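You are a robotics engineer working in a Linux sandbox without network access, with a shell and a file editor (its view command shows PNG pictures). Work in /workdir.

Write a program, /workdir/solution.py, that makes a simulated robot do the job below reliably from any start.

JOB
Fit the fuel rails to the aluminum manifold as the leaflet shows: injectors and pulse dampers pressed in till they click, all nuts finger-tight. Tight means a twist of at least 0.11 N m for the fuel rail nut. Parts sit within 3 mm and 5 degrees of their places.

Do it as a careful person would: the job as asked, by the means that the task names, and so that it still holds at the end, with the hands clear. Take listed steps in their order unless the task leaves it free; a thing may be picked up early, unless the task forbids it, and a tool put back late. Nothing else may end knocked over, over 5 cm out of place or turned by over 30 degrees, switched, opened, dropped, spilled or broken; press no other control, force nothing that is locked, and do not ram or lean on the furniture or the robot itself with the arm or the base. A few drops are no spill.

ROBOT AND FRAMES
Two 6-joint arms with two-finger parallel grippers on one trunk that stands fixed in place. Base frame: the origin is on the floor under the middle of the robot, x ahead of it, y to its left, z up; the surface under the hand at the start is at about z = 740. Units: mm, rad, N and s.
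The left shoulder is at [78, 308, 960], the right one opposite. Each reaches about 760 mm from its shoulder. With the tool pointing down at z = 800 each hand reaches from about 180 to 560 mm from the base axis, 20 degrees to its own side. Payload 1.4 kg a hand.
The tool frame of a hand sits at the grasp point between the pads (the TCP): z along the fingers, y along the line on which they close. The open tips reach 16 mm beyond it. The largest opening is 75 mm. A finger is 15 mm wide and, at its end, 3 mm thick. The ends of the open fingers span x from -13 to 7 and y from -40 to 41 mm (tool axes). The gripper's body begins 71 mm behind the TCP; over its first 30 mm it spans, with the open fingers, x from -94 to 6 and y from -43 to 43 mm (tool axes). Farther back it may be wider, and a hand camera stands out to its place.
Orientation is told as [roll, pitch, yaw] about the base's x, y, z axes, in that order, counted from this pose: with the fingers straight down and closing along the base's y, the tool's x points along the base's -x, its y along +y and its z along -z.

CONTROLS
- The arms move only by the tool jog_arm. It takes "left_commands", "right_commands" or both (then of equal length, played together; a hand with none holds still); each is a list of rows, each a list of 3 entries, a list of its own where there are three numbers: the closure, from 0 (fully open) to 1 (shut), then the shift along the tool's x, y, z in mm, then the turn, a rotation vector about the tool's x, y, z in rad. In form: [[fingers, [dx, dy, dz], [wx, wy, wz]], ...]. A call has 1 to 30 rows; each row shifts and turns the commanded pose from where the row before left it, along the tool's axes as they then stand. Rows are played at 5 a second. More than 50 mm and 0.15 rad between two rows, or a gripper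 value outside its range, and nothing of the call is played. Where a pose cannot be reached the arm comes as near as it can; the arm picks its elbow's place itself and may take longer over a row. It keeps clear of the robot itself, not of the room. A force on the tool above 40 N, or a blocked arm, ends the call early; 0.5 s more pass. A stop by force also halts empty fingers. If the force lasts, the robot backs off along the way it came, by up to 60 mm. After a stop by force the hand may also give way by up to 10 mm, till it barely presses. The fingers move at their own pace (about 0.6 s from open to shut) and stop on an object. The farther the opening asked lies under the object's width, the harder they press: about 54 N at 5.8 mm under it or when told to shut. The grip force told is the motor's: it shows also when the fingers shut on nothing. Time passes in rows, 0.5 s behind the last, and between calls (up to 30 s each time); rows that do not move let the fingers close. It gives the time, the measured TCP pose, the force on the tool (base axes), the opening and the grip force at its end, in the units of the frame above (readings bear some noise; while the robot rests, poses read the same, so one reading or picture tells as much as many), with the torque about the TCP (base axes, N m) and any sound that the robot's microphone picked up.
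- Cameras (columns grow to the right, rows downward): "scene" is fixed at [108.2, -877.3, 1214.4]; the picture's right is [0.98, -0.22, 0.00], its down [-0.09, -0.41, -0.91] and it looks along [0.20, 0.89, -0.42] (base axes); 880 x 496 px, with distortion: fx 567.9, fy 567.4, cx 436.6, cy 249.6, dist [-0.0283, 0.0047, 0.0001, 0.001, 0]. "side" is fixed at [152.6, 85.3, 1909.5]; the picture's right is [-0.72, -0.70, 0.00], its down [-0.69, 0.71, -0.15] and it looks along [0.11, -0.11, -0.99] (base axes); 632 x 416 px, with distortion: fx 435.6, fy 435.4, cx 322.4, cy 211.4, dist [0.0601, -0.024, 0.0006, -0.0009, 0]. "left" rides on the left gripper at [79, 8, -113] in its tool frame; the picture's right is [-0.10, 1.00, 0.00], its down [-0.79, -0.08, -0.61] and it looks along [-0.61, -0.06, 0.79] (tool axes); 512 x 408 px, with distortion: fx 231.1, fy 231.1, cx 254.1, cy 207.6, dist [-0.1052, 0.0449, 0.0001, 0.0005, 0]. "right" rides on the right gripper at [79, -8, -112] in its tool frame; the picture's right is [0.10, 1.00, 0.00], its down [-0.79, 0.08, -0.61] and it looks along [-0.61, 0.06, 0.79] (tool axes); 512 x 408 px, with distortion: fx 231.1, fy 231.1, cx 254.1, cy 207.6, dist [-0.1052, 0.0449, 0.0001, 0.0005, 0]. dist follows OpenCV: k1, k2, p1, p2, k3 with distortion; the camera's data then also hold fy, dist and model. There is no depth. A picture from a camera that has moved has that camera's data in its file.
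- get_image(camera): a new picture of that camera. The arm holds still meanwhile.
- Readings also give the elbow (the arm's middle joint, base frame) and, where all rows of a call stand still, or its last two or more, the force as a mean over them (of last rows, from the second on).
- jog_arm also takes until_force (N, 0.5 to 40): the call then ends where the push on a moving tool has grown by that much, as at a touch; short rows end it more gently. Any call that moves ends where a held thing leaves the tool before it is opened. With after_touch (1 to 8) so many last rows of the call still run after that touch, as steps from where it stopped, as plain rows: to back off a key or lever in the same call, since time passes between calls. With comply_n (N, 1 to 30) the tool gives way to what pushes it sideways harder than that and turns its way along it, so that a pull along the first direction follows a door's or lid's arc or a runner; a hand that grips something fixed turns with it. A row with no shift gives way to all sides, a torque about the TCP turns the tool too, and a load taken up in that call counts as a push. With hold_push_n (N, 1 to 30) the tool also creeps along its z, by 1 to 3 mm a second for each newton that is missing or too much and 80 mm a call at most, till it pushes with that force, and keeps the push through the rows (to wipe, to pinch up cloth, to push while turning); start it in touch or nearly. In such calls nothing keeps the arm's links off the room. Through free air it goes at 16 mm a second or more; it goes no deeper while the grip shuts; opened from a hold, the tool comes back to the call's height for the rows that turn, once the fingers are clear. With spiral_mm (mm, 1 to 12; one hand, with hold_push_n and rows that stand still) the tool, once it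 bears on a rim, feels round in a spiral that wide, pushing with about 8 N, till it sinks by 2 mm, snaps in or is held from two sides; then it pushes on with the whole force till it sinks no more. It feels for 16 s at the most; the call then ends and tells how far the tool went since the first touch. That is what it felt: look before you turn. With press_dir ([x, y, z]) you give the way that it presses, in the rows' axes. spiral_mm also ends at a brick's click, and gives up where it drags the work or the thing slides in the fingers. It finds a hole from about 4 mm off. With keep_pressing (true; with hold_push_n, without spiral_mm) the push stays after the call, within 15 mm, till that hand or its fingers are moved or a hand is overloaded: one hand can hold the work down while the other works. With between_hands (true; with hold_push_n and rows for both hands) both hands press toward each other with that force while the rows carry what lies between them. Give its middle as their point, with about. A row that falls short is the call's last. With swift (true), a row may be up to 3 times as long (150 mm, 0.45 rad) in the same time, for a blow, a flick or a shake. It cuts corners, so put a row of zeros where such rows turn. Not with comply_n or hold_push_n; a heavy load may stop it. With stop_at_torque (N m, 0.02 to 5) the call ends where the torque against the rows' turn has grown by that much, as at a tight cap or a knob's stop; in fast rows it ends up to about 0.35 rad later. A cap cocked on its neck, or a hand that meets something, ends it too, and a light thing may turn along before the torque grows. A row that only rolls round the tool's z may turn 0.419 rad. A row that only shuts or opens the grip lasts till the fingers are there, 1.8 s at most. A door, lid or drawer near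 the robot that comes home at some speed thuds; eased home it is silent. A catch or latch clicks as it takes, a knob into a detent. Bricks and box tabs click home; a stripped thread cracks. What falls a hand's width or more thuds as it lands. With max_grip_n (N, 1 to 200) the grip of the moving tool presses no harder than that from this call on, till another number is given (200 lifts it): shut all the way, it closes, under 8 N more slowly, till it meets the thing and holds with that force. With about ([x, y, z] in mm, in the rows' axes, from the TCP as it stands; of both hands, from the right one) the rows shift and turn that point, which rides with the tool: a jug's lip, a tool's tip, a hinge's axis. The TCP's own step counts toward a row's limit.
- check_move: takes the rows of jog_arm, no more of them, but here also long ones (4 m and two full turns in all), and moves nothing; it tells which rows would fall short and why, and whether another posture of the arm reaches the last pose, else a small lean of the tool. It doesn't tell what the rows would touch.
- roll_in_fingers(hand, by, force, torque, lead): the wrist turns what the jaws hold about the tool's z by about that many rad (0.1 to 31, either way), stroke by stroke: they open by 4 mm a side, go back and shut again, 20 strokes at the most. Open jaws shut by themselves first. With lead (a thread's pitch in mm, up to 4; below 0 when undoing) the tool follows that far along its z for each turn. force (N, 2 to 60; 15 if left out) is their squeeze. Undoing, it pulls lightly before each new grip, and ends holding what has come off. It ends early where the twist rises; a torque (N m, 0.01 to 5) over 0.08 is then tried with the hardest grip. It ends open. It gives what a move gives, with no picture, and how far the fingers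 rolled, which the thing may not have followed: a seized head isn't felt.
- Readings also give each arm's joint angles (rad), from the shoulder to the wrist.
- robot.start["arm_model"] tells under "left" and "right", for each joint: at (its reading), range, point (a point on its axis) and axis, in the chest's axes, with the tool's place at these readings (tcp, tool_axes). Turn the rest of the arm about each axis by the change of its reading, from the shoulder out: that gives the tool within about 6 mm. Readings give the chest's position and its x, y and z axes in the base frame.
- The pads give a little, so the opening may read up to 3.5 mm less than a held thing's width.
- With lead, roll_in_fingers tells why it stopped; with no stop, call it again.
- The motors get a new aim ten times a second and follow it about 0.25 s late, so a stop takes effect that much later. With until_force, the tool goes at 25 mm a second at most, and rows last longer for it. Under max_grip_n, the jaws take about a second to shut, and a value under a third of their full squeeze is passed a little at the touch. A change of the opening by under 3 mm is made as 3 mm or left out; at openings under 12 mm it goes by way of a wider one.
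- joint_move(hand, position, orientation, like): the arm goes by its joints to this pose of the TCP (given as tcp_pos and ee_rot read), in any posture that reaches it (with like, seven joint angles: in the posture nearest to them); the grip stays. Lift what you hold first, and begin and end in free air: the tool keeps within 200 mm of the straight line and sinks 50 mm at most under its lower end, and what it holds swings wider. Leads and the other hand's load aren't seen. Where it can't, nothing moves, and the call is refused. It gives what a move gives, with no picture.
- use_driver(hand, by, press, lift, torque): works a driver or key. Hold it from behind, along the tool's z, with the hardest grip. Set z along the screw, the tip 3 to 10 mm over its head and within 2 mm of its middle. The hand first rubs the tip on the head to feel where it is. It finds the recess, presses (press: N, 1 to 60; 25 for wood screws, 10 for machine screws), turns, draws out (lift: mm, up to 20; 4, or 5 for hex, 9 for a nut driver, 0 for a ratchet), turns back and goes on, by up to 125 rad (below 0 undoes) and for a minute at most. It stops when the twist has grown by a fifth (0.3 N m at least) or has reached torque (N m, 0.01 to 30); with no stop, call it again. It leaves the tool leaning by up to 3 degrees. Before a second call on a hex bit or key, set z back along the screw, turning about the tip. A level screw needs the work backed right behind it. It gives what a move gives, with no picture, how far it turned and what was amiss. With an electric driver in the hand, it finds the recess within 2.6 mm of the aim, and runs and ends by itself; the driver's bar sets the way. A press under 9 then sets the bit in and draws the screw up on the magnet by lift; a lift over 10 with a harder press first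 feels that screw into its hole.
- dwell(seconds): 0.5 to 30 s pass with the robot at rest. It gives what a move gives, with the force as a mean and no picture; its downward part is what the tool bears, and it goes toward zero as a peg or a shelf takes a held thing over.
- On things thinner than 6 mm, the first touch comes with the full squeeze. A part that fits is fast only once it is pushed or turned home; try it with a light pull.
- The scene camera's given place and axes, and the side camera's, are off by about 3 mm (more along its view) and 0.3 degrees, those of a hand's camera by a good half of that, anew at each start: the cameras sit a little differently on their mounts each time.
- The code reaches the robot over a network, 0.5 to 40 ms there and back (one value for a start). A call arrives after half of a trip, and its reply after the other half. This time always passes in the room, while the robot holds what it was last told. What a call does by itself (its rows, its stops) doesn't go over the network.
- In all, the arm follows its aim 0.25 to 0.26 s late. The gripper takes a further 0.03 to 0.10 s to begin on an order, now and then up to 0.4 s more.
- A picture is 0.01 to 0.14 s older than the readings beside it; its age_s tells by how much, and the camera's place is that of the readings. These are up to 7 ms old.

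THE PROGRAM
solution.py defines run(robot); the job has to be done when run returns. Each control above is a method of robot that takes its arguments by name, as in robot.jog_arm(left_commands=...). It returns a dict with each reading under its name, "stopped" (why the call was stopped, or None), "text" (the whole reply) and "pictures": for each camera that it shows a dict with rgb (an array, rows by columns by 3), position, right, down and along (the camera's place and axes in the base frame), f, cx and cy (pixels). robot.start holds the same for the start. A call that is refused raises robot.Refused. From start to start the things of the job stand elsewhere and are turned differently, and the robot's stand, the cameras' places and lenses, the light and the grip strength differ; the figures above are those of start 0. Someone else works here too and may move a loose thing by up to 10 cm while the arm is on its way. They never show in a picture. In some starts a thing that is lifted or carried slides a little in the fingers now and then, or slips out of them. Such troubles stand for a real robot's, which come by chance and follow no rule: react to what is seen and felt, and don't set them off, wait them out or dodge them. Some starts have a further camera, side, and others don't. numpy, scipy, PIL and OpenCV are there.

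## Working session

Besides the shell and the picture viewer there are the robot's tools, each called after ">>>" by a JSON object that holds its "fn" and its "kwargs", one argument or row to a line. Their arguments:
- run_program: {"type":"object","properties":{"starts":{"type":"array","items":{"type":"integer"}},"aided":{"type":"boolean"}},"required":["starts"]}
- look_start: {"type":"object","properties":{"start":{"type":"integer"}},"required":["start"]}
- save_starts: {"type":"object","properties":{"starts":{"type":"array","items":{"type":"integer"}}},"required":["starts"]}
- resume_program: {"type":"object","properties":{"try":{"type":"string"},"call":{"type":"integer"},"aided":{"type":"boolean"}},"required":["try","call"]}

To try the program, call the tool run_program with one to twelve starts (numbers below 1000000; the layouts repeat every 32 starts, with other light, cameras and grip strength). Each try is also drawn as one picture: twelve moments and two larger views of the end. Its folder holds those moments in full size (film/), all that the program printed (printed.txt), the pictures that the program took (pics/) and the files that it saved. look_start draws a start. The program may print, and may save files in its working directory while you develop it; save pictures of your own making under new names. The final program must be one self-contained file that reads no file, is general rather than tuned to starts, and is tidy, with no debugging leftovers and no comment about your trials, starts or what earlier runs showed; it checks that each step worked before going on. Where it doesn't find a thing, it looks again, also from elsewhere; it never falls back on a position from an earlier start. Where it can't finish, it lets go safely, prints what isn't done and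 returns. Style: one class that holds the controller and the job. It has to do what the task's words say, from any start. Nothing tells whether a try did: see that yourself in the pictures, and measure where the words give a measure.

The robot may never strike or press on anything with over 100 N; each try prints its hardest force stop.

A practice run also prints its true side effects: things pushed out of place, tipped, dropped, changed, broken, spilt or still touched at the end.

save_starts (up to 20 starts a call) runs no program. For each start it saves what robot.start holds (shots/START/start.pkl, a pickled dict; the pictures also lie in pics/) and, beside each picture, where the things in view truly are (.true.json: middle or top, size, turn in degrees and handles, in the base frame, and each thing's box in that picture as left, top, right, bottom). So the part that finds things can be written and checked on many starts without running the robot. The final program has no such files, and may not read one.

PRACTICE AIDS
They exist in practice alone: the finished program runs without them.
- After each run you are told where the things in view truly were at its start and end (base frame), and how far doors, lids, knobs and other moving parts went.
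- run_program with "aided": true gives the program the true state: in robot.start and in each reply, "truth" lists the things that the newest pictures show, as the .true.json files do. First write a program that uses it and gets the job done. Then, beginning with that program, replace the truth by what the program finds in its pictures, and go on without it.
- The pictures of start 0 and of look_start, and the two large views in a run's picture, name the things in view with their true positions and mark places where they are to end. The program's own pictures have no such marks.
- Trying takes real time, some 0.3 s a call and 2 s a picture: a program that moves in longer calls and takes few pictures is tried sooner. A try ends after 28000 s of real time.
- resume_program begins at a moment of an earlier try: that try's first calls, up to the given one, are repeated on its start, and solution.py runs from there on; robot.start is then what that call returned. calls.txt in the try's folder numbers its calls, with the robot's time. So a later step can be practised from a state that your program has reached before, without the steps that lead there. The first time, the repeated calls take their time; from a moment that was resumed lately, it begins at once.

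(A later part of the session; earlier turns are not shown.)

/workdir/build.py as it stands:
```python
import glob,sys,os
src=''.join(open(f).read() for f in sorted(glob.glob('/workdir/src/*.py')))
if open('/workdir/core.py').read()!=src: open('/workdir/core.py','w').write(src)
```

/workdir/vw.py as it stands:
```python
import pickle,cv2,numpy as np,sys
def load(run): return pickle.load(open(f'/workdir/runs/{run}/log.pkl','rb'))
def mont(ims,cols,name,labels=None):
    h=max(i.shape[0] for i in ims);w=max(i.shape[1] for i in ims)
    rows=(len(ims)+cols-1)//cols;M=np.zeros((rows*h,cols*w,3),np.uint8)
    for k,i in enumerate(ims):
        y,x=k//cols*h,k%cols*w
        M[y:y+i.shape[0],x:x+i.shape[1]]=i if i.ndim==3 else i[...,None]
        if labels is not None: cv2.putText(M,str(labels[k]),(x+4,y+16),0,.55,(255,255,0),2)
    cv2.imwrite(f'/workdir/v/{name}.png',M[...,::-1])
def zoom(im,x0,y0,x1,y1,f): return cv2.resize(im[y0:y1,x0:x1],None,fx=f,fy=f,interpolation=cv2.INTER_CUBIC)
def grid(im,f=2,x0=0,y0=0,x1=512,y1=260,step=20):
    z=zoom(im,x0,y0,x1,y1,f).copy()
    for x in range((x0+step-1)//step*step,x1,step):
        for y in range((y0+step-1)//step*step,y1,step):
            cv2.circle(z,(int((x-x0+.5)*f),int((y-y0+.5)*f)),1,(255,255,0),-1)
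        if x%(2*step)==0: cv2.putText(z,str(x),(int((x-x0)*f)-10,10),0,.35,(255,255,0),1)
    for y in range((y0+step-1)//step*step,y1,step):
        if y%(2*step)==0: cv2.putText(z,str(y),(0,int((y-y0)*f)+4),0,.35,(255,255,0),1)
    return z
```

```bash
cd /workdir; cat src/c_vision.py src/e_finder.py
```

```text
# ---------------------------------------------------------------------------
# Seeing: bodies are fitted to pictures by their painted outlines
# ---------------------------------------------------------------------------

TINTS = np.log(np.array(list(PAINTS.values())) + 10.0)
GREY = np.full((3, 3), 1 / 3)
TINT_METRIC = GREY / 0.55 ** 2 + (np.eye(3) - GREY) / 0.13 ** 2


def view_of(picture):
    """A picture with its camera; the pose's axes are right, down and along."""
    u, _, v = np.linalg.svd(np.array([picture["right"], picture["down"], picture["along"]], float).T)
    return Record(image=cv2.GaussianBlur(picture["rgb"].astype(np.float32), (0, 0), 0.6),
                  pose=pose(u @ v, picture["position"]), dist=np.array(picture.get("dist", np.zeros(5)), float),
                  focal=np.array([picture["f"], picture.get("fy", picture["f"])]),
                  centre=np.array([picture["cx"], picture["cy"]]), size=np.array(picture["rgb"].shape[1::-1]),
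                  own=[], likeness={}, wood=TINTS[PAINT["wood"]])


def project(view, points):
    """Pixels of points; those behind or far beside the camera land far outside the picture."""
    local = apply(inverse(view.pose), points)
    x, y = np.moveaxis(local[..., :2] / np.maximum(local[..., 2:], 1e-3), -1, 0)
    r = np.minimum(x * x + y * y, 3.0)
    k1, k2, p1, p2, k3 = view.dist
    gain = 1 + r * (k1 + r * (k2 + r * k3))
    xy = np.where(r < 3.0, x * y, 0)
    warped = np.stack([x * gain + 2 * p1 * xy + p2 * (r + 2 * np.minimum(x * x, 3)),
                       y * gain + 2 * p2 * xy + p1 * (r + 2 * np.minimum(y * y, 3))], -1)
    return np.clip(warped * view.focal + view.centre, -2e4, 2e4)


def rays_of(view, pixels):
    K = np.array([[view.focal[0], 0, view.centre[0]], [0, view.focal[1], view.centre[1]], [0, 0, 1]])
    flat = cv2.undistortPointsIter(np.asarray(pixels, float).reshape(-1, 1, 2), K, view.dist, None, None,
                                   (cv2.TERM_CRITERIA_COUNT, 12, 0)).reshape(-1, 2)
    return unit(np.c_[flat, np.ones(len(flat))] @ view.pose[:3, :3].T)


def on_level(view, pixels, height):
    """Where the pixels' rays cross a level plane."""
    rays = rays_of(view, pixels)
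    return view.pose[:3, 3] + rays * (height - view.pose[2, 3]) / np.minimum(rays[:, 2:], -1e-3)


def inside(view, pixels, border=2.0):
    return ((pixels > border) & (pixels < view.size - 1 - border)).all(-1)


def sample(image, pixels):
    pixels = pixels.astype(np.float32)
    return cv2.remap(image, pixels[..., 0], pixels[..., 1], cv2.INTER_LINEAR, borderMode=cv2.BORDER_REPLICATE)


def in_sight(view):
    """What rides with the camera, as part of a scene."""
    return [(shape, view.pose @ T) for shape, T in view.own]


def shown(view, points, scene):
    """Which of these points the view shows, with nothing of the scene before them."""
    rays = points - view.pose[:3, 3]
    depth = cast(view.pose[:3, 3], unit(rays), [*scene, *in_sight(view)])[0]
    return inside(view, project(view, points)) & (depth > np.linalg.norm(rays, axis=1) - 1)


def well_placed(cameras, points):
    """For any array of poses of a hand's camera, which points lie near it, well below it and beside its fingers."""
    local = apply_all(np.linalg.inv(cameras), points)
    x, y = np.moveaxis(local[..., :2] / np.maximum(local[..., 2:], 1e-3), -1, 0)
    distance = np.linalg.norm(local, axis=-1)
    steep = cameras[..., None, 2, 3] - points[:, 2] > 0.62 * distance
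    return (np.abs(x) < 1.0) & (y > -0.78) & (y < np.clip(np.abs(x) - 0.5, -0.12, 0.4)) & (distance < 380) & steep


def outline(view, shape, T, scene=(), most=700):
    """The visible points of a body where its paint meets another, with the colour step expected there."""
    eye = view.pose[:3, 3]
    facing = np.einsum("nkj,nj->nk", shape.normals, apply(inverse(T), eye) - shape.points) > 0
    rows = np.flatnonzero(facing[:, 0] != facing[:, 1])
    rows = rows[inside(view, project(view, apply(T, shape.points[rows])))]
    rows = rows[np.linspace(0, len(rows) - 1, min(len(rows), 3 * most)).astype(int)]
    points = apply(T, shape.points[rows])
    distance = np.linalg.norm(points - eye, axis=1)
    across = np.cross(shape.tangents[rows] @ T[:3, :3].T, unit(points - eye))
    front = distance - 6 / np.maximum(np.linalg.norm(across, axis=1), 0.3)
    outward = unit(across)
    outward *= np.sign((outward * (shape.normals[rows].sum(1) @ T[:3, :3].T)).sum(1))[:, None]
    step = outward * (0.9 * distance / view.focal[0])[:, None]
    depth, paint, owner, _ = cast(eye, unit(np.vstack([points - step, points + step]) - eye),
                                  [(shape, T), *scene, *in_sight(view)])
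    n = len(rows)
    pixels = project(view, points)
    span = np.linalg.norm(project(view, points + 0.1 * shape.tangents[rows] @ T[:3, :3].T) - pixels, axis=1) * 10
    keep = ((owner[:n] == 0) & (paint[:n] == shape.paints[rows]) & (depth[:n] > front)
            & (depth[n:] > front) & (np.abs(TINTS[paint[n:]] - TINTS[paint[:n]]).max(1) > 0.25))
    keep = np.flatnonzero(keep)
    keep = keep[np.linspace(0, len(keep) - 1, min(len(keep), most)).astype(int)]
    expected = TINTS[paint[n:][keep]] - TINTS[paint[:n][keep]]
    filters = expected @ TINT_METRIC
    filters /= (filters * expected).sum(1, keepdims=True)
    return Record(rows=rows[keep], points=shape.points[rows[keep]], outward=outward[keep] @ T[:3, :3],
                  filters=filters, weights=np.minimum(shape.lengths[rows] * span / 2.5, 1.0)[keep])


def find_edges(view, edge, T, reach):
    """For each outline point the nearest strong colour step across it: its offset in pixels and its strength."""
    points = apply(T, edge.points)
    pixels = project(view, points)
    normal = unit(project(view, points + 0.1 * edge.outward @ T[:3, :3].T) - pixels)
    pitch = 0.5 if reach <= 6 else 1.0
    along = np.arange(-reach - 1.5, reach + 1.51, pitch)
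    profile = sample(view.image, pixels[:, None] + normal[:, None] * along[:, None]) + 10
    level = (profile / profile.mean(1, keepdims=True) * edge.filters[:, None]).sum(2)
    width = int(2 / pitch)
    rise = level[:, width:] - level[:, :-width]
    offsets = (along[width:] + along[:-width]) / 2
    left, mid, right = rise[:, :-2], rise[:, 1:-1], rise[:, 2:]
    merit = np.where((mid >= left) & (mid > right), np.minimum(mid, 0.7), 0)
    merit = merit * np.exp(-0.5 * (offsets[1:-1] / (0.75 * reach)) ** 2)
    rows, best = np.arange(len(merit)), merit.argmax(1)
    a, b, c = left[rows, best], mid[rows, best], right[rows, best]
    offset = offsets[1:-1][best] + pitch * np.clip((c - a) / np.maximum(2 * (2 * b - a - c), 1e-6), -0.5, 0.5)
    strength = np.clip((b - 0.1) / 0.25, 0, 1) * (merit[rows, best] > 0)
    return Record(normal=normal, target=pixels + normal * offset[:, None], offset=offset, strength=strength)


def slopes(view, points, normal, centre):
    """How far the points move along their normals, in pixels, as the body is nudged about centre."""
    pixels = project(view, points)
    by_shift = np.stack([((project(view, points + 0.05 * e) - pixels) * normal).sum(1) for e in (X, Y, Z)], 1) * 20
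    return np.c_[by_shift, np.cross(points - centre, by_shift)]


def stiffness(sigma_shift, sigma_turn, axes=np.eye(3)):
    """The information matrix of a pose known to these spreads along and about the given axes."""
    A = np.kron(np.eye(2), axes)
    return A @ np.diag(1 / np.r_[np.ones(3) * sigma_shift, np.ones(3) * sigma_turn] ** 2) @ A.T


def pivoted(prior, lever):
    """The same knowledge of a pose, given about a point that lies at lever from the pose's origin."""
    carry = np.block([[np.eye(3), np.cross(lever, np.eye(3))], [np.zeros((3, 3)), np.eye(3)]])
    return carry.T @ prior @ carry


def fit(views, shape, T, prior, scene=(), reaches=(8, 5, 3, 2), mean=None, most=500):
    """Moves a body from T till its outline lies on the pictures' edges; prior ties it to mean.

    The score is the share of the visible outline that is found within about a pixel.
    """
    mean = T if mean is None else mean
    seen = np.zeros((6, 6))
    for reach in reaches:
        edges = [(view, outline(view, shape, T, scene, most)) for view in views]
        edges = [(view, edge, find_edges(view, edge, T, reach)) for view, edge in edges if len(edge.points) > 3]
        if not edges:
            return Record(pose=T, score=0.0, count=0.0, seen=seen, scores=[])
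        for scale in (reach / 2, reach / 3, reach / 4):
            seen, pull, shares = np.zeros((6, 6)), np.zeros(6), []
            for view, edge, found in edges:
                points = apply(T, edge.points)
                miss = ((found.target - project(view, points)) * found.normal).sum(1)
                J = slopes(view, points, found.normal, T[:3, 3])
                weight = edge.weights * found.strength / (1 + (miss / scale) ** 2) ** 2 / (2 * scale) ** 2
                seen += J.T @ (J * weight[:, None])
                pull += J.T @ (weight * miss)
                shares.append((edge.weights @ (found.strength * np.exp(-0.5 * (miss / 0.9) ** 2)), edge.weights.sum()))
            T = nudged(T, np.linalg.solve(seen + prior, pull - prior @ difference(T, mean)))
    matched, count = np.sum(shares, axis=0)
    return Record(pose=T, score=matched / count, count=count, seen=seen, scores=[m / c for m, c in shares])


# ---------------------------------------------------------------------------
# Finding: patches of a part's colour give guesses, which the outline then tests
# ---------------------------------------------------------------------------

def wood_tint(view):
    """The log colour of the bench, the measure for all other colours of that camera."""
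    tint = np.log(view.image[::3, ::3] + 10)
    red, yellow = tint[..., 0] - tint[..., 1], tint[..., 1] - tint[..., 2]
    wooden = (red > 0.05) & (red < 0.5) & (yellow > 0.2) & (yellow < 0.7) & (tint[..., 0] > 4.4)
    return np.median(tint[wooden], axis=0) if wooden.sum() > 50 else TINTS[PAINT["wood"]]


def likeness(view, paint):
    """For each pixel, from 0 to 1, how well it matches a paint."""
    if paint not in view.likeness:
        tint = np.log(view.image + 10) - view.wood.astype(np.float32)
        red, yellow, light = tint[..., 0] - tint[..., 1], tint[..., 1] - tint[..., 2], tint.mean(2)
        if paint in ("black", "hole"):
            around = cv2.morphologyEx(light, cv2.MORPH_CLOSE, np.ones((55, 55), np.uint8))
            margin = np.minimum((-0.3 - light) / 0.3, (around - light - 0.3) / 0.3)
            if paint == "black":
                warmth = (view.image[..., 0] + 3) / (view.image[..., 2] + 3) / np.exp(view.wood[0] - view.wood[2])
                margin = np.minimum.reduce([margin - 0.7 * np.clip((warmth - 0.6) / 0.25, 0, 1), (1.12 - warmth) / 0.2,
                                            (red + 0.45) / 0.1])
        else:
            margin = {"teal": (-0.45 - red) / 0.3, "red": (red - 0.42) / 0.25,
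                      "brass": np.minimum((yellow - 0.24 + 0.1 * np.minimum(light + 0.5, 0)) / 0.2, (0.45 - red) / 0.1),
                      "paper": np.minimum((-0.25 - red - yellow) / 0.15, (light + 0.05) / 0.2)}[paint]
        view.likeness[paint] = np.clip(0.5 + margin, 0, 1).astype(np.float32)
    return view.likeness[paint]


def mask_known(view, scene):
    """Marks the pixels that show known things other than wood, or what lies off the bench."""
    columns, rows = np.meshgrid(np.arange(0, view.size[0] + 3, 4.0), np.arange(0, view.size[1] + 3, 4.0))
    eye, spots = view.pose[:3, 3], on_level(view, np.c_[columns.ravel(), rows.ravel()] + 1.5, BENCH + 12)
    known = ~on_bench(spots)
    known[~known] = cast(eye, unit(spots[~known] - eye), [*scene, *in_sight(view)])[1] != PAINT["wood"]
    known = np.kron(known.reshape(rows.shape), np.ones((4, 4))).astype(np.uint8)
    view.known = cv2.dilate(known, np.ones((5, 5), np.uint8))[:view.size[1], :view.size[0]] > 0


def patches(view, kind, reach):
    """The patches that have a kind's colour and size and show nothing known, with their middles and some pixels."""
    mask = ((likeness(view, kind.paint) > 0.5) & ~view.known).astype(np.uint8)
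    count, labels, stats, middles = cv2.connectedComponentsWithStats(cv2.morphologyEx(mask, cv2.MORPH_OPEN, np.ones((3, 3))))
    found = []
    for k in range(1, count):
        spot = on_level(view, middles[k], BENCH + 18)[0]
        distance = np.linalg.norm(spot - view.pose[:3, 3])
        area = stats[k, cv2.CC_STAT_AREA] * (distance / view.focal[0]) ** 2
        if distance < reach and 0.35 * kind.area < area < 9 * kind.area:
            pixels = np.argwhere(labels == k)[:, ::-1]
            found.append(Record(middle=middles[k], spot=spot, area=area, scale=view.focal[0] / distance, box=stats[k, :4],
                                pixels=pixels[np.random.default_rng(0).permutation(len(pixels))[:50]]))
    return found


def touches(view, part, patch):
    """Whether a known part accounts for a good share of a patch."""
    pixels = project(view, apply(part.pose, part.kind.shape.points[::7]))
    return (np.linalg.norm(pixels[:, None] - patch.pixels, axis=2).min(0) < 5 * patch.scale).mean() > 0.3


def bench_cells():
    return np.array([(x, y, BENCH + 24.0) for x in range(175, 770, 25) for y in range(-600, 601, 25)])


def on_bench(points):
    return (points[..., 0] > 140) & (points[..., 0] < 860) & (np.abs(points[..., 1]) < 680)


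def resting(kind, rest, level):
    """The pose of a part that rests on a level with this way in its own axes pointing up."""
    T = swing(rest, Z)
    return shift(0, 0, level - apply(T, kind.shape.corners)[:, 2].min()) @ T


def climb(merit, poses, spread, count=80, scales=(1, 0.4, 0.15)):
    """From these poses, random level steps (x, y, heading) towards the highest merit; gives it and its pose."""
    random = np.random.default_rng(0)
    for scale in scales:
        steps = scale * random.normal(0, spread, (count, 3))
        moved = poses[random.integers(len(poses), size=count)]
        moved[:, :3, :3] = spin(2, steps[:, 2])[:, :3, :3] @ moved[:, :3, :3]
        moved[:, :2, 3] += steps[:, :2]
        poses = np.r_[poses, moved]
        marks = merit(poses)
        poses, count = poses[np.argsort(-marks)[:max(5, count // 100)]], min(count, 500)
    return marks.max(), poses[0]


def showing(view, paint, pixels, unknown=0.3):
    return np.where(inside(view, pixels), sample(likeness(view, paint), pixels), unknown)


def contrast(views, paint, inner, outer):
    """A merit of poses: how much better their inner points show a paint than their outer points."""
    points, weights = np.vstack([inner, outer]), np.r_[np.ones(len(inner)), -np.ones(len(outer))] / len(inner)
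    return lambda poses: np.mean([showing(view, paint, project(view, apply_all(poses, points))) @ weights
                                  for view in views], axis=0)


def guesses(view, kind, patch, rests, most=4):
    """These resting poses, turned and shifted so that the part's colour and a patch best cover each other."""
    grain = 1.4 * np.sqrt(kind.area / len(kind.spots)) * patch.scale + 0.5
    evidence = np.where(view.known, np.float32(0.6), likeness(view, kind.paint))
    centre = kind.spots.mean(0)

    def overlap(poses):
        pixels = project(view, apply_all(poses, kind.spots - centre)).astype(np.float32)
        gaps = ((pixels ** 2).sum(2)[..., None] - 2 * pixels @ patch.pixels.T).min(1) + (patch.pixels ** 2).sum(1)
        return np.where(inside(view, pixels), sample(evidence, pixels), 0.6).mean(1) * (1 / (1 + gaps / grain ** 2)).mean(1)

    found = []
    for T in np.array(rests) @ shift(centre):
        T[:2, 3] = 0
        upright = kind.round and abs(T[2, 2]) > 0.9
        poses = shift(on_level(view, patch.middle, T[2, 3])[0] * [1, 1, 0]) @ SPINS[:1 if upright else None] @ T
        marks = overlap(poses)
        spread = np.sqrt(kind.spots.var(0).sum()) * (0.6 if kind.name == "rail" else 0.2)
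        peaks = [k for k in np.argsort(-marks) if marks[k] >= max(marks[k - 1], marks[(k + 1) % len(marks)])]
        found += [climb(overlap, poses[k:k + 1], (spread, spread, 0.15)) for k in peaks[:3]]
    found.sort(key=lambda item: -item[0])
    return [T @ shift(-centre) for mark, T in found[:most] if mark > max(0.3, 0.75 * found[0][0])]


def misfit(view, pixels, scene):
    """How much of the pixels' colours is left over once each paint gets a colour of its own, shaded by its slope."""
    _, paint, _, normal = cast(view.pose[:3, 3], rays_of(view, pixels), [*scene, *in_sight(view)])
    tint = np.log(sample(view.image, pixels[None])[0] + 10) @ np.linalg.cholesky(TINT_METRIC + GREY / 0.2 ** 2)
    left = 0.0
    for index in np.unique(paint):
        rows = paint == index
        usual = (TINTS[index] - TINTS[PAINT["wood"]] + view.wood) @ np.linalg.cholesky(TINT_METRIC + GREY / 0.2 ** 2)
        A = np.vstack([np.c_[np.ones(rows.sum()), normal[rows] - normal[rows].mean(0)], np.eye(4) * 2])
        b = np.vstack([tint[rows] - usual, np.zeros((4, 3))])
        left += np.log1p(((A @ np.linalg.lstsq(A, b, rcond=None)[0] - b) ** 2).sum(1)).sum()
    return left / len(pixels)


def best_rest(view, patch, tries, scene):
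    """Fits each try (a kind and a resting pose) and gives the fit that explains the patch best, or None."""
    fits = []
    for kind, T in tries:
        found = fit([view], kind.shape, T, resting_prior(T), scene, (round(2 + 3 * patch.scale), 4, 3, 2), most=200)
        spots = apply(found.pose, kind.spots)
        visible = shown(view, spots, scene)
        if visible.mean() > 0.25 and found.count > 8:
            found.kind, found.visible = kind, visible.mean()
            found.merit = found.score * showing(view, kind.paint, project(view, spots[None, visible])).mean()
            fits.append(found)
    if not fits:
        return None
    corners = np.vstack([patch.pixels, *[project(view, apply(f.pose, f.kind.shape.corners)) for f in fits]])
    low, high = np.maximum(corners.min(0) - 3, 0), np.minimum(corners.max(0) + 3, view.size - 1)
    step = max(1.0, np.sqrt(np.prod(high - low) / 2500))
    window = np.stack(np.meshgrid(*[np.arange(a, b, step) for a, b in zip(low, high)]), -1).reshape(-1, 2)
    for found in fits:
        found.misfit = misfit(view, window, [(found.kind.shape, found.pose), *scene])
    fits.sort(key=lambda found: found.misfit)
    fits[0].rivals = fits[1:]
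    return fits[0]


def spot_manifold(view):
    """A rough pose of the manifold: where the picture, seen from above, shows a grey top with six dark ports."""
    xs, ys = np.arange(200, 800, 4.0), np.arange(-400, 400, 4.0)
    grid = np.stack([*np.meshgrid(xs, ys, indexing="ij"), np.full((len(xs), len(ys)), BENCH + PORT_TOP)], -1)
    tint = np.log(sample(view.image, project(view, grid)) + 10)
    light, warmth = tint.mean(2), np.clip(tint[..., 0] - tint[..., 2], 0, 0.4)
    patch, found = np.stack(np.meshgrid(*[np.arange(-34, 35) * 4.0] * 2, indexing="ij"), -1), []
    for yaw in np.radians(np.arange(-48, 49, 6)):
        x, y = np.moveaxis(np.abs(patch @ turn(yaw * Z)[:2, :2]), -1, 0)
        top = (x < 41) & (y < 128)
        ports = (np.abs(x - 20) < 14) & ((y < 27) | (np.abs(y - 90) < 27))

        def mean(image, mask):
            return cv2.filter2D(image, -1, (mask / mask.sum()).astype(np.float32))

        spread = np.sqrt(np.maximum(mean(light ** 2, top) - mean(light, top) ** 2, 0) + 0.01)
        marks = (mean(light, top & ~ports) - mean(light, ports)) / (2 * spread) - 1.5 * mean(warmth, top)
        i, j = np.unravel_index(marks.argmax(), marks.shape)
        found.append((marks[i, j], shift(xs[i], ys[j], BENCH) @ turn(yaw * Z)))
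    return max(found, key=lambda item: item[0])[1]


def find_board(views, board, manifold):
    """The pose of a board, by its dark holes; None where it isn't seen."""
    T = manifold @ shift(*board.usual, 0)
    views = sorted(views, key=lambda view: -well_placed(view.pose, apply(T, board.shape.corners)).sum())[:5]
    ring = SPINS[::6, :3, 0]
    inner, outer = (np.vstack([(x, y, board.height) + share * r * ring for x, y, r in board.holes]) for share in (0.5, 1.6))
    mark, T = climb(contrast(views, "hole", inner, outer), T[None], (30, 30, 0.05), 6000, (1, 0.15, 0.08, 0.04))
    found = fit(views, board.shape, T, stiffness([5, 5, 0.01], [1e-4, 1e-4, 0.05]), reaches=(4, 3, 2))
    log("board", round(mark, 2), round(found.score, 2), (inverse(manifold) @ found.pose)[:3, 3], round(heading(found.pose[:3, 0]), 3))
    return levelled(found.pose) if mark > 0.15 else None


def resting_prior(T, across=6.0):
    """What is known of a part that rests: its height and tilt well, its place and heading roughly."""
    return stiffness([across, across, 1.2], [0.025, 0.025, 0.3])


def laid(kind, T):
    """The exact resting pose that is nearest to T, with the same middle."""
    up = T[2, :3]
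    if kind.round:
        T = T @ spin(2, heading(up) if abs(up[2]) < 0.9 else 0.0)
    rest = kind.rests[np.argmax(kind.rests @ T[2, :3])]
    return swing(T[:3, :3] @ rest, Z, apply(T, kind.shape.middle)) @ T


def levelled(T, height=BENCH):
    return shift(T[0, 3], T[1, 3], height) @ turn(heading(T[:3, 0]) * Z)


def refine_arm(arm, manifold, free=(3.0, 3.0, 0.01)):
    """Estimates an arm's errors from its sightings of the manifold; gives each sighting's miss in mm.

    The manifold's x, y and yaw are estimated along, within the spreads that free gives.
    """
    angles, pulls, seen, roots = (np.array([getattr(s, name) for s in arm.sightings])
                                  for name in ("angles", "pull", "seen", "root"))

    def misses(x):
        cameras = true_frames(arm, angles, pulls, x[:-3])[:, 6] @ true_mount(arm, x[:-3])
        here = cameras @ seen
        there = nudged(manifold, np.r_[x[-3:-1], 0, 0, 0, x[-1]])
        turns = Rotation.from_matrix(here[:, :3, :3] @ there[:3, :3].T).as_rotvec()
        return np.c_[here[:, :3, 3] - there[:3, 3], turns]

    spread, mean = np.r_[ARM_SPREAD, free], np.r_[arm.expected, 0, 0, 0]
    spread[24:30] = arm.mount_spread
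    x = np.r_[arm.errors, 0, 0, 0]
    for tolerance in (100, 10, 4, 4):
        miss = np.einsum("nij,nj->ni", roots, misses(x))
        weight = 1 / np.sqrt(1 + (miss ** 2).sum(1, keepdims=True) / tolerance ** 2)
        J = np.array([((np.einsum("nij,nj->ni", roots, misses(x + 1e-3 * step)) - miss) * weight).ravel() * 1e3
                      for step in np.diag(spread)]).T
        x -= spread * np.linalg.solve(J.T @ J + np.eye(len(x)), J.T @ (miss * weight).ravel() + (x - mean) / spread)
    arm.errors = x[:-3]
    return np.linalg.norm(misses(x) * [1, 1, 1, 150, 150, 150], axis=1)
```

View /workdir/start0/pics/000_scene.png

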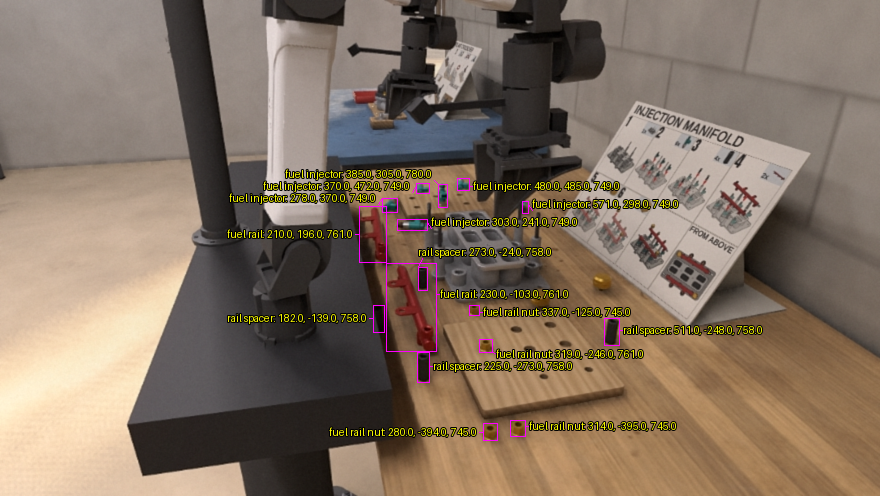

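```bash
cd /workdir; ls; ls runs/029_start0 | head -20; cut -c1-200 runs/029_start0/out.txt | tail -90
```

```text
__pycache__
ba0.py
build.py
cal1.py
cal2.py
cal3.py
cal4.py
cal5.py
cal7.pkl
cal7b.pkl
core.py
dev.py
ed.py
exp.py
fake.py
grip0.py
gripP.pkl
groups.pkl
kin0.py
lib.py
m.py
man0.py
man1.py
man2.py
man32.pkl
manP.pkl
man_poses.pkl
partP.pkl
parts0.py
pcal.py
pics
pposes.pkl
runs
shots
solution.py
spy.py
src
start0
t1.py
t2.py
t3.py
t4.py
t5.py
t6.py
t7.py
t8.py
t9.py
tab.py
top.txt
truth.pkl
v
vw.py
calls.txt
film
film.png
fits
out.txt
pics
place.pkl
printed.txt
solution.py
state321.pkl
state520.pkl
views
1004 #620    anchor 0.69 75 [ 0.77 -0.32  0.52  0.02 -0.04  0.06]
1004 #620    grasp 0 0.6 57 [ 0.11 -0.03 -0.06] [ 0.08 -0.27 -0.01]
1011 #626       settle 6 [-0.69 -2.15 -9.8 ]
1013 #627    feel 0 0 [ 3.26  1.53  1.86  0.72 -0.57  0.01] [-0.9 -0.8  1.5]
1021 #634       settle 6 [-1.   -0.57 -2.09]
1022 #635    feel 1.7 0 [ 4.45  4.14  3.88  1.01 -0.84 -0.04] [-0.2 -0.6  2.7]
1030 #642       settle 6 [1.93 1.84 4.28]
1032 #643    feel -1.7 0 [ 1.27 -0.98 -1.96  0.45 -0.44 -0.1 ] [-1.3 -0.2  1.1]
1039 #650       settle 6 [ 0.44  1.1  -2.09]
1040 #651    feel 0 1.5 [ 1.48  3.46  4.29  1.03 -0.89  0.1 ] [-6.4 -8.5 -1.9]
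1048 #658       settle 6 [ 0.11 -0.34 -4.53]
1050 #659    feel 0 -1.5 [ 3.56  2.22  6.48  1.23 -1.01  0.15] [0.8 0.1 2.1]
1057 #666       settle 6 [ 0.    0.13 -2.65]
1058 #667    feel 3.2 0 [ 3.21  3.39  2.11  0.73 -0.56  0.1 ] [ 0.2 -0.9  1.4]
1066 #674       settle 6 [-1.22 -1.35 -3.82]
1068 #675    feel -3.2 0 [-0.52 -0.91 -1.32  0.66 -0.47  0.14] [1.7 2.  1.7]
1069 #676 DONE False
1069 #676 PLAN 1.6 r@seat[465 170] t0 l43 w29.1
1070 #678    anchor 0.68 63 [ 0.26  0.3   0.13 -0.16 -0.    0.02]
1070 #678    grasp 0 0.62 57 [0.1  0.04 0.19] [-0.07  0.06  0.08]
1076 #683       settle 5 [-0.17  0.74 -1.26]
1077 #684    feel 0 0 [ 0.93  0.73  1.72  0.74 -0.46  0.21] [0.5 1.1 2.5]
1085 #691       settle 6 [-0.15 -0.06 -2.64]
1086 #692    feel 1.7 0 [ 1.51  1.86 -0.36  0.57 -0.31  0.21] [-1.2 -0.9  1.6]
1092 #698       settle 5 [0.05 0.57 1.29]
1094 #699    feel -1.7 0 [-0.46 -0.24 -1.37  0.73 -0.47  0.34] [-1.4 -1.6  1.3]
1098 #703       settle 3 [-0.35  0.47 -0.36]
1100 #704    feel 0 1.5 [ 0.55  2.31 -0.02  0.77 -0.44  0.09] [1.7 0.8 2.1]
1108 #711       settle 6 [-0.78  0.44 -2.85]
1109 #712    feel 0 -1.5 [ 2.06  1.24  0.9   0.8  -0.4  -0.16] [-6.6 -8.4 -0.2]
1117 #719       settle 6 [ 0.32  0.47 -1.25]
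1118 #720    feel 3.2 0 [ 2.62  3.07  0.04  0.74 -0.38  0.03] [1.6 1.6 1.3]
1126 #727       settle 6 [-1.08 -1.28 -3.64]
1127 #728    feel -3.2 0 [ 0.07  0.64  1.31  1.05 -0.72  0.07] [2.2 1.7 1.8]
1128 #729 DONE False
1128 #729 PLAN 1.6 r@seat[465 170] t0 l43 w29.1
1130 #731    anchor 0.66 69 [-0.21  0.74  0.58 -0.14  0.01  0.13]
1130 #731    grasp 0 0.59 57 [-0.12 -0.06  0.15] [ 0.16  0.22 -0.07]
1136 #737       settle 6 [1.95 2.76 2.44]
1138 #738    feel 0 0 [ 1.72  2.09  3.39  1.22 -0.61 -0.05] [-7.4 -8.9 -1.4]
1146 #745       settle 6 [-0.46 -1.27 -3.89]
1147 #746    feel 1.7 0 [ 2.63  3.85  1.32  0.95 -0.56  0.16] [ 0.9 -0.8  1.6]
1152 #750       settle 3 [0.44 0.05 0.2 ]
1153 #751    feel -1.7 0 [ 0.14  1.02  0.03  0.83 -0.36  0.04] [2.1 1.9 1.7]
1161 #758       settle 6 [-1.01 -0.49 -4.02]
1162 #759    feel 0 1.5 [ 1.03  2.67  3.14  0.87 -0.65  0.02] [ 0.  -0.4  2. ]
1171 #766       settle 6 [-0.1   1.02 -2.04]
1172 #767    feel 0 -1.5 [ 3.03  0.92  4.9   0.96 -0.8   0.1 ] [-0.1 -0.5  2. ]
1180 #774       settle 6 [0.66 1.77 0.73]
1181 #775    feel 3.2 0 [ 2.62  2.13  0.63  0.37 -0.34  0.28] [-2.1 -2.6  1.6]
1189 #782       settle 6 [-0.31 -0.24 -5.15]
1190 #783    feel -3.2 0 [ 0.08 -0.02  2.36  1.03 -0.9   0.13] [0.8 0.4 3.3]
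1191 #784 DONE False
1191 #784 PLAN 1.6 r@seat[465 170] t0 l42 w29.1
1192 #786    anchor 0.69 63 [ 0.81  0.16  0.11 -0.09  0.02 -0.04]
1192 #786    grasp 0 0.61 57 [ 0.08  0.   -0.17] [-0.05  0.12  0.08]
1200 #792       settle 6 [-1.14 -1.67 -9.16]
1201 #793    feel 0 0 [ 1.44  2.17  1.89  0.89 -0.76  0.  ] [-0.1  0.5  1.9]
1209 #800       settle 6 [ 0.58 -1.2  -0.44]
1211 #801    feel 1.7 0 [ 2.92  2.44  0.48  0.48 -0.43  0.13] [ 0.1 -0.1  1.9]
1219 #808       settle 6 [0.22 1.81 2.69]
1220 #809    feel -1.7 0 [ 0.89  0.54 -1.63  0.81 -0.44  0.03] [2.1 2.8 2.5]
1227 #816       settle 6 [-1.66 -0.22 -2.53]
1229 #817    feel 0 1.5 [ 1.59  2.07  0.94  0.73 -0.51  0.  ] [-1.4 -2.8  1.2]
1236 #824       settle 6 [-0.18  2.36  0.6 ]
1237 #825    feel 0 -1.5 [ 1.87 -0.23  0.45  0.78 -0.63  0.12] [ 0.2 -0.1  1.3]
1243 #830       settle 4 [-0.15  0.83  0.45]
1245 #831    feel 3.2 0 [ 3.99  3.52 -0.02  0.62 -0.45  0.27] [-0.9 -1.3  1.2]
1253 #838       settle 6 [ -2.71  -2.64 -10.7 ]
1255 #839    feel -3.2 0 [-0.02 -0.8   2.82  0.82 -0.58  0.19] [-0.1  1.5  2.2]
1256 #840 DONE False
1256 #840 PLAN 1.6 r@seat[465 170] t0 l42 w29.1
1257 #842    anchor 0.68 62 [ 1.1  -0.54  0.06 -0.11  0.04 -0.01]
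1257 #842    grasp 0 0.6 57 [ 0.01  0.05 -0.01] [ 0.07  0.04 -0.08]
1261 #845       settle 3 [ 0.08  0.55 -1.1 ]
1262 #846    feel 0 0 [ 2.12  1.11 -0.32  0.87 -0.47 -0.05] [ 0.1 -1.1  1.7]
1271 #853       settle 6 [-0.56 -0.5  -6.47]
1272 #854    feel 1.7 0 [ 1.55  1.48  0.4   0.66 -0.28  0.06] [-2.9 -3.8  1.2]
1280 #861       settle 6 [ 0.32  0.56 -0.66]
1282 #862    feel -1.7 0 [ 0.84  1.53  5.48  1.23 -0.83  0.09] [0.9 1.5 2.4]
1289 #869       settle 6 [-0.19  0.6  -2.42]
1291 #870    feel 0 1.5 [ 1.58  3.11  3.82  1.21 -0.77  0.05] [-7.5 -7.6 -0.9]
1299 #877       settle 6 [-1.25 -1.04 -7.6 ]
1301 #878    feel 0 -1.5 [ 3.02  0.8   2.92  0.96 -0.63 -0.15] [ 0.1 -0.7  1.4]
1309 #885       settle 6 [1.19 2.72 2.82]
1310 #886    feel 3.2 0 [ 3.98  3.12  1.87  0.97 -0.68 -0.02] [-6.1 -6.4 -1. ]
1318 #893       settle 6 [-0.65 -0.07 -4.7 ]
1319 #894    feel -3.2 0 [ 0.75 -0.48  3.74  1.25 -0.9  -0.04] [0.8 0.5 2.2]
1320 #895 DONE False
1320 #896 [('pulse damper', [447.0, -131.0, 754.0], 36.0, 0), ('pulse damper', [466.0, 166.0, 886.0], -146.0, 0)]
```

```bash
cd /workdir; cut -c1-170 runs/029_start0/out.txt | grep -v "settle\|feel" | sed -n 1,75p; cat dev.py | head -60
```

```text
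 475 #270 PLAN [3.87 4.22] l@[220 200] t1 l22 w16.5 | l@seat[465  52] t0 l21 w16.5
 482 #272    confirm rail 0.64 [ 0.57 -0.4  -0.28]
 487 #276    shut 17.1 16.5 [ 1.14  0.01 -0.14]
 489 #278    grasp 0 0.6 143 [1.01 0.11 0.78] [1.67 0.31 0.71]
 489 #278 TAKEN True
 489 #278 PLAN 1.5 l@seat[465  52] t0 l20 w17.1
 500 #281    anchor 0.7 541 [ 1.2  -1.73  1.09 -0.33 -0.05  0.09]
 500 #281    grasp 0 0.77 167 [-1.28 -0.13  0.41] [-3.51 -0.12 -1.55]
 510 #289    down [-1.95 -0.69 -0.12 -0.13  0.59 -0.2 ] [-0.8  0.5  2.3]
 511 #290    press 8.0 [-1.52 -0.9  -1.39 -0.08  0.28 -0.37] [-0.2 -0.1  5.7]
 512 #291    press 16.0 [-1.57 -0.04 -4.32 -0.14  0.68 -0.24] [-0.4 -0.5 11. ]
 516 #294 DONE True
 516 #295 [([478.0, 53.0, 832.0], 3)]
 516 #295 7.386016381052553 l@[ 337 -125] t0 l0 w14.2 | l@seat[489  97] t0 l0 w14.2
 522 #297    confirm nut 0.59 [-1.01 -0.49  0.21]
 527 #302    shut 13.9 14.2 [-0.49  0.63 -0.24]
 528 #304    grasp 7 0.54 43 [-0.83  0.16  0.15] [-0.06 -1.43  0.1 ]
 528 #304 take True
 528 #304 4.067460242785997 l@seat[489  97] t0 l1 w13.9
 539 #307    anchor 0.71 448 [ 1.94 -1.76  1.01 -0.04 -0.05  0.02]
 539 #307    grasp 7 0.48 43 [0.53 0.06 0.44] [-0.07  0.    0.04]
 543 #311 over [ 0.4   0.32  2.81 -0.12  0.06 -0.14] [-2.8  0.5  0.9] [-0.01  0.03 -0.04] 13.9 [([489.0, 92.0, 858.0], 134.0, 1, [852.0, 864.0])]
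 544 #313 on [ 0.06 -0.39  0.87  0.14  0.11 -0.29] [ 1.2 -0.3  4.3] [ 0.04  0.12 -0.03] 13.9 [([489.0, 93.0, 856.0], 134.0, 2, [851.0, 862.0])]
 546 #315 pressed [-0.97 -0.95  1.08  0.24  0.09 -0.5 ] [-0.7  0.3  3. ] [0.02 0.   0.  ] 13.9 [([489.0, 93.0, 856.0], 134.0, 2, [851.0, 862.0])]
 549 #319 free [ 2.36 -1.26 35.81 -0.07 -0.68 -0.36] [-1.5  0.3 -2.3] [-0.03 -0.05 -0.02] 22.9 [([490.0, 95.0, 855.0], 134.0, 0, [849.0, 860.0])]
 549 #319 range [317.66 197.34] [ 0.1   0.   -0.99]
 552 #321    anchor 0.75 184 [ 2.81 -1.63  1.18  0.02  0.18  0.14]
 552 #321 CHECKPOINT 321 
 567 #330 turned [-1.17  0.73 -7.26  0.59  0.83  0.27] [ 8.9 -5.1  0.4] [0.18 0.07 0.12] 15.2 [([490.0, 95.0, 854.0], 4.0, 0, [849.0, 860.0])]
 580 #336 turned [-0.68 -2.    1.65 -0.32  0.09  0.24] [ 8.4 -4.7  4. ] [0.06 0.06 0.1 ] 12.1 [([490.0, 95.0, 854.0], -117.0, 0, [848.0, 859.0])]
 594 #342 turned [-0.31 -1.22  1.43 -0.33 -0.01  0.16] [ 9.  -5.1  1.1] [0.07 0.07 0.1 ] 12.1 [([490.0, 95.0, 853.0], 123.0, 0, [848.0, 859.0])]
 607 #348 turned [-0.38 -0.16  0.58 -0.17  0.32  0.51] [ 8.1 -4.1  0.4] [ 0.02 -0.16  0.07] 12.1 [([490.0, 95.0, 853.0], 3.0, 0, [847.0, 859.0])]
 620 #354 turned [-0.35 -0.95  0.44 -0.17  0.22  0.23] [ 8.9 -3.7 -0.3] [ 0.02 -0.15  0.1 ] 12.1 [([490.0, 95.0, 853.0], -117.0, 0, [847.0, 858.0])]
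 634 #360 turned [-0.65 -0.54 -0.24 -0.13  0.24 -0.  ] [ 7.8 -3.1 -0.8] [ 0.09 -0.11  0.07] 12.1 [([490.0, 95.0, 852.0], 122.0, 0, [847.0, 858.0])]
 647 #366 turned [-0.46 -1.11  0.14 -0.05  0.12  0.05] [ 8.1 -4.9  0. ] [ 0.04 -0.02  0.07] 12.1 [([490.0, 95.0, 852.0], 3.0, 0, [846.0, 857.0])]
 661 #372 turned [-0.46 -1.79 -0.86 -0.46  0.25  0.07] [ 9.2 -4.9  1.6] [0.12 0.06 0.03] 12.1 [([490.0, 95.0, 851.0], -117.0, 0, [846.0, 857.0])]
 674 #378 turned [-0.34 -1.3  -1.45 -0.35  0.11  0.09] [ 8.1 -4.5  1.2] [ 0.07 -0.02  0.06] 12.1 [([490.0, 95.0, 851.0], 123.0, 0, [845.0, 856.0])]
 687 #384 turned [-0.49 -1.63 -1.53 -0.36  0.22  0.24] [ 7.2 -3.  -0.1] [ 0.01 -0.08  0.12] 12.1 [([490.0, 95.0, 851.0], 3.0, 0, [845.0, 856.0])]
 700 #390 turned [-0.27 -1.07 -1.58 -0.29  0.26  0.46] [ 7.5 -3.2 -0.9] [ 0.   -0.12  0.08] 12.1 [([490.0, 95.0, 850.0], -117.0, 0, [845.0, 856.0])]
 714 #396 turned [-0.47 -0.21 -2.64 -0.37  0.13 -0.02] [ 7.3 -3.9 -0.2] [ 0.07 -0.12  0.12] 12.1 [([490.0, 95.0, 850.0], 122.0, 0, [844.0, 855.0])]
 727 #402 turned [-0.52 -1.96 -2.61 -0.62  0.31 -0.15] [ 9.  -4.6  1.2] [0.12 0.   0.07] 12.1 [([490.0, 95.0, 849.0], 2.0, 0, [844.0, 855.0])]
 740 #408 turned [-0.31 -1.25 -2.61 -0.48  0.46  0.11] [ 7.8 -3.7 -0.2] [ 0.08 -0.08  0.07] 12.1 [([490.0, 95.0, 849.0], -117.0, 0, [843.0, 854.0])]
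 754 #414 turned [-0.39 -2.15 -3.3  -0.51  0.57  0.2 ] [ 8.2 -4.7  0.5] [ 0.04 -0.05  0.05] 12.1 [([490.0, 95.0, 848.0], 123.0, 0, [843.0, 854.0])]
 767 #420 turned [-0.36 -1.24 -4.28 -0.25  0.24 -0.05] [10.  -4.7  0.2] [0.1  0.1  0.09] 12.4 [([490.0, 95.0, 848.0], 3.0, 0, [843.0, 854.0])]
 781 #426 turned [-0.74 -2.03 -4.47 -0.94  0.45  0.07] [ 6.4 -2.9 -0.7] [ 0.06 -0.07  0.09] 12.1 [([490.0, 95.0, 848.0], -117.0, 0, [842.0, 853.0])]
 794 #432 turned [-0.26 -2.04 -4.04 -0.72  0.2   1.57] [ 8.3 -5.1  0.3] [ 0.08 -0.04  0.26] 12.1 [([490.0, 95.0, 847.0], 126.0, 0, [842.0, 853.0])]
 802 #437 shut [ 0.42  1.22 -5.03  0.02 -0.12  0.56] [0.4 0.4 0.1] [-0.08 -0.05  0.11] 12.4 [([490.0, 95.0, 847.0], 125.0, 0, [842.0, 853.0])]
 804 #439 step [ 2.15  0.82 -5.8  -0.22  0.06  1.09] [-10.1   4.6  -1.1] [ 0.04 -0.03  0.28] 13.3 [([490.0, 95.0, 847.0], 123.0, 0, [842.0, 853.0])]
 804 #439    lag [-11.  10.   1. -25.  -6. -24.]
 806 #441 step [ 3.68 -0.08 -5.49 -0.14 -0.22  0.64] [-7.6  4.1 -0.7] [0.11 0.04 0.18] 13.9 [([490.0, 95.0, 847.0], 123.0, 0, [842.0, 853.0])]
 806 #441    lag [ -9.   5.  12. -27.  -9. -18.]
 807 #443 step [ 2.44 -0.6  -4.28 -0.3  -0.45 -0.2 ] [ 9.8 -4.3  1.7] [0.11 0.01 0.1 ] 13.3 [([490.0, 95.0, 847.0], 123.0, 0, [842.0, 853.0])]
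 807 #443    lag [ -6. -38.  23. -17.  -8.  -6.]
 809 #445 step [ 1.45 -1.13 -6.05 -0.5  -0.35  0.21] [-6.4  2.2  1.6] [0.07 0.   0.15] 12.1 [([490.0, 95.0, 847.0], 123.0, 0, [842.0, 853.0])]
 809 #445    lag [ -6.  20.  10.  -8.  -5. -13.]
 810 #447 step [ 2.53 -2.25 -4.49 -0.52 -0.46  1.53] [ 7.3 -4.3  0.1] [ 0.1  -0.14  0.26] 13.0 [([490.0, 95.0, 847.0], 123.0, 0, [842.0, 853.0])]
 810 #447    lag [ -6. -41.  27.  -1.  -8. -36.]
 810 #448 jog_arm stopped in row 4 (left hand): the held thing left the tool; the commanded pose is now the measured one >> stopped in row 4 (left hand): the held thing l
 812 #448 STOPPED
 813 #450 step [  4.73 -11.2   -4.77  -2.1   -1.12  -0.86] [-1.2  1.2  0. ] [-0.04 -0.03 -0.01] 0.0 [([490.0, 95.0, 847.0], 123.0, 0, [842.0, 853.0])]
 813 #450    lag [ 0. -2.  1. -1. -1. -1.]
 814 #452 step [ 5.95 -7.84 -4.   -1.45 -1.95 -0.15] [ 4.6 -4.1 -0.7] [-0.09 -0.06  0.03] 0.0 [([490.0, 95.0, 847.0], 123.0, 0, [842.0, 853.0])]
 814 #452    lag [ -1. -26.   4.  40.  20. -15.]
 816 #454 step [ 4.13 -9.91 -4.07 -1.95 -1.34 -0.48] [ 4.3 -3.3 -0.9] [-0.02 -0.06  0.04] 0.0 [([490.0, 95.0, 847.0], 123.0, 0, [842.0, 853.0])]
 816 #454    lag [ -1. -29.  10.  31.   4. -10.]
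 824 #459 shut [-0.5   1.52 -4.84  0.36 -0.35  0.15] [ 4.8 -3.7 -1. ] [ 0.03 -0.02 -0.01] 12.4 [([490.0, 95.0, 847.0], 123.0, 0, [842.0, 853.0])]
 826 #461 step [ 2.09  1.61 -5.49 -0.02 -0.63  1.26] [-9.   5.4  0.2] [-0.06 -0.05  0.22] 13.3 [([490.0, 95.0, 847.0], 123.0, 0, [842.0, 853.0])]
 826 #461    lag [ -9.  26. -26.  -5. -15. -28.]
 828 #463 step [ 1.72  1.04 -5.48 -0.32 -0.6   1.1 ] [-9.3  4.   0.7] [0.03 0.01 0.18] 13.9 [([490.0, 95.0, 847.0], 123.0, 0, [842.0, 853.0])]
 828 #463    lag [ -9.  28. -30.  15. -10. -25.]
 830 #465 step [ 0.81  0.44 -5.44 -0.15 -0.45  0.32] [-6.8  3.2  0.1] [0.12 0.   0.04] 13.6 [([490.0, 95.0, 847.0], 123.0, 0, [842.0, 853.0])]
 830 #465    lag [ -6.  26. -26.  10. -11. -15.]
 832 #467 step [ 0.27 -0.05 -5.51 -0.05 -0.24  0.36] [-9.5  5.2  0.6] [ 0.03 -0.02  0.09] 12.4 [([490.0, 95.0, 847.0], 123.0, 0, [842.0, 853.0])]
 832 #467    lag [ -5.  21. -17.   2. -11. -17.]
 834 #469 step [ 1.14 -0.32 -4.31 -0.44 -0.36  1.59] [ 9.2 -4.3  0.2] [ 0.05 -0.05  0.26] 13.3 [([490.0, 95.0, 847.0], 123.0, 0, [842.0, 853.0])]
import subprocess,pickle,sys,time,os
exec(open('/workdir/build.py').read())
from core import *
from vw import *
np.set_printoptions(precision=2,suppress=True,linewidth=170)
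def draw(view,items,scene=(),f=2,box=None,col=(255,255,0),raw=None):
    x0,y0,x1,y1=box or (0,0,*view.size)
    im=zoom(np.clip(view.image if raw is None else raw,0,255).astype(np.uint8),x0,y0,x1,y1,f).copy()
    for k,(shape,T) in enumerate(items):
        e=outline(view,shape,T,[*scene,*[it for j,it in enumerate(items) if j!=k]],3000)
        for u in (project(view,apply(T,e.points))-[x0,y0]+.5)*f-.5:
            cv2.circle(im,(int(u[0]*16),int(u[1]*16)),8,col,-1,cv2.LINE_AA,4)
    return im
def around(view,P,r):
    u=project(view,P);x=int(np.clip(u[0]-r,0,view.size[0]-2*r));y=int(np.clip(u[1]-r,0,view.size[1]-2*r));return (x,y,x+2*r,y+2*r)
def motions(B,alt):
    DP=np.zeros((len(alt),len(B.points),3))
    for i,s in enumerate(B.solids):
        m=np.flatnonzero(B.owners==i)
        if not len(m): continue
        a,b=s.edges[:,0],s.edges[:,1];t=np.clip(((B.points[m][:,None]-a)*(b-a)).sum(2)/((b-a)**2).sum(1),0,1)
        j=np.linalg.norm(a+t[...,None]*(b-a)-B.points[m][:,None],axis=2).argmin(1);t=t[np.arange(len(m)),j][:,None]
        for k,S in enumerate(alt):
            c=S[i].corners
            if c.shape==s.corners.shape and np.allclose(c,s.corners): continue
            d=lambda p:c[np.linalg.norm(p[:,None]-c,axis=2).argmin(1)]-p
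            DP[k,m]=np.clip(((1-t)*d(a[j])+t*d(b[j]))/.05,-3,3)
    return DP
def calibrate(make,P,free,groups,iters=5,reaches=(4,3,2,2,2),sig=2.0,verbose=True):
    """groups: list of Record(views,pose,prior,scene); refines shape parameters and each group's pose."""
    P=dict(P);P00=dict(P)
    for g in groups: g.mean=getattr(g,'mean',g.pose)
    for it in range(iters):
        reach=reaches[min(it,len(reaches)-1)];B=make(P);alt=[make({**P,k:P[k]+.05}).solids for k in free];n=len(free)
        DP=motions(B,alt)
        H=np.eye(n)/sig**2;b=-np.array([P[k]-P00[k] for k in free])/sig**2;sc=[]
        for g in groups:
            r=fit(g.views,B,g.pose,g.prior,getattr(g,'scene',()),reaches=(reach,reach),mean=g.mean,most=1200);g.pose=r.pose;g.score=r.score;sc.append(r.score)
            A=np.zeros((6+n,6+n));c=np.zeros(6+n);A[:6,:6]=g.prior;c[:6]=-g.prior@difference(g.pose,g.mean)
            for v in g.views:
                e=outline(v,B,g.pose,getattr(g,'scene',()),1200)
                if len(e.rows)<4: continue
                f=find_edges(v,e,g.pose,reach);J=slopes(v,apply(g.pose,e.points),f.normal,g.pose[:3,3]);own=B.owners[e.rows]
                Js=np.einsum('nj,knj->nk',J[:,:3]@g.pose[:3,:3],DP[:,e.rows])
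                J=np.c_[J,Js];w=e.weights*f.strength/(1+(f.offset/(reach/3))**2)**2
                A+=J.T@(J*w[:,None]);c+=J.T@(w*f.offset)
            K=A[6:,:6]@np.linalg.inv(A[:6,:6]);H+=A[6:,6:]-K@A[:6,6:];b+=c[6:]-K@c[:6]
        d=np.linalg.solve(H,b)*1.3
        for k,x in zip(free,d): P[k]+=x
        if verbose: print('score',round(np.mean(sc),3),'step',round(np.abs(d).max(),2))
    sd=np.sqrt(np.diag(np.linalg.inv(H)))
    print(' '.join(f'{k}={P[k]:.2f}({s:.2f})' for k,s in zip(free,sd)))
    return P
def views_of(run,f='views.pkl'):
    arms,man,V=pickle.load(open(f'/workdir/runs/{run}/{f}','rb'))
    for v in V:
        v.image=v.image.astype(np.float32);v.likeness={};v.arm=[a for a in arms if a.name==v.name][0]
        v.pose=true_frames(v.arm,v.angles,v.pull)[6]@true_mount(v.arm);v.own=hand_scene(inverse(true_mount(v.arm)),getattr(v,'opening',75))
    return arms,man,V
def u8(v,g=1): return np.clip(v.image*g,0,255).astype(np.uint8)
```

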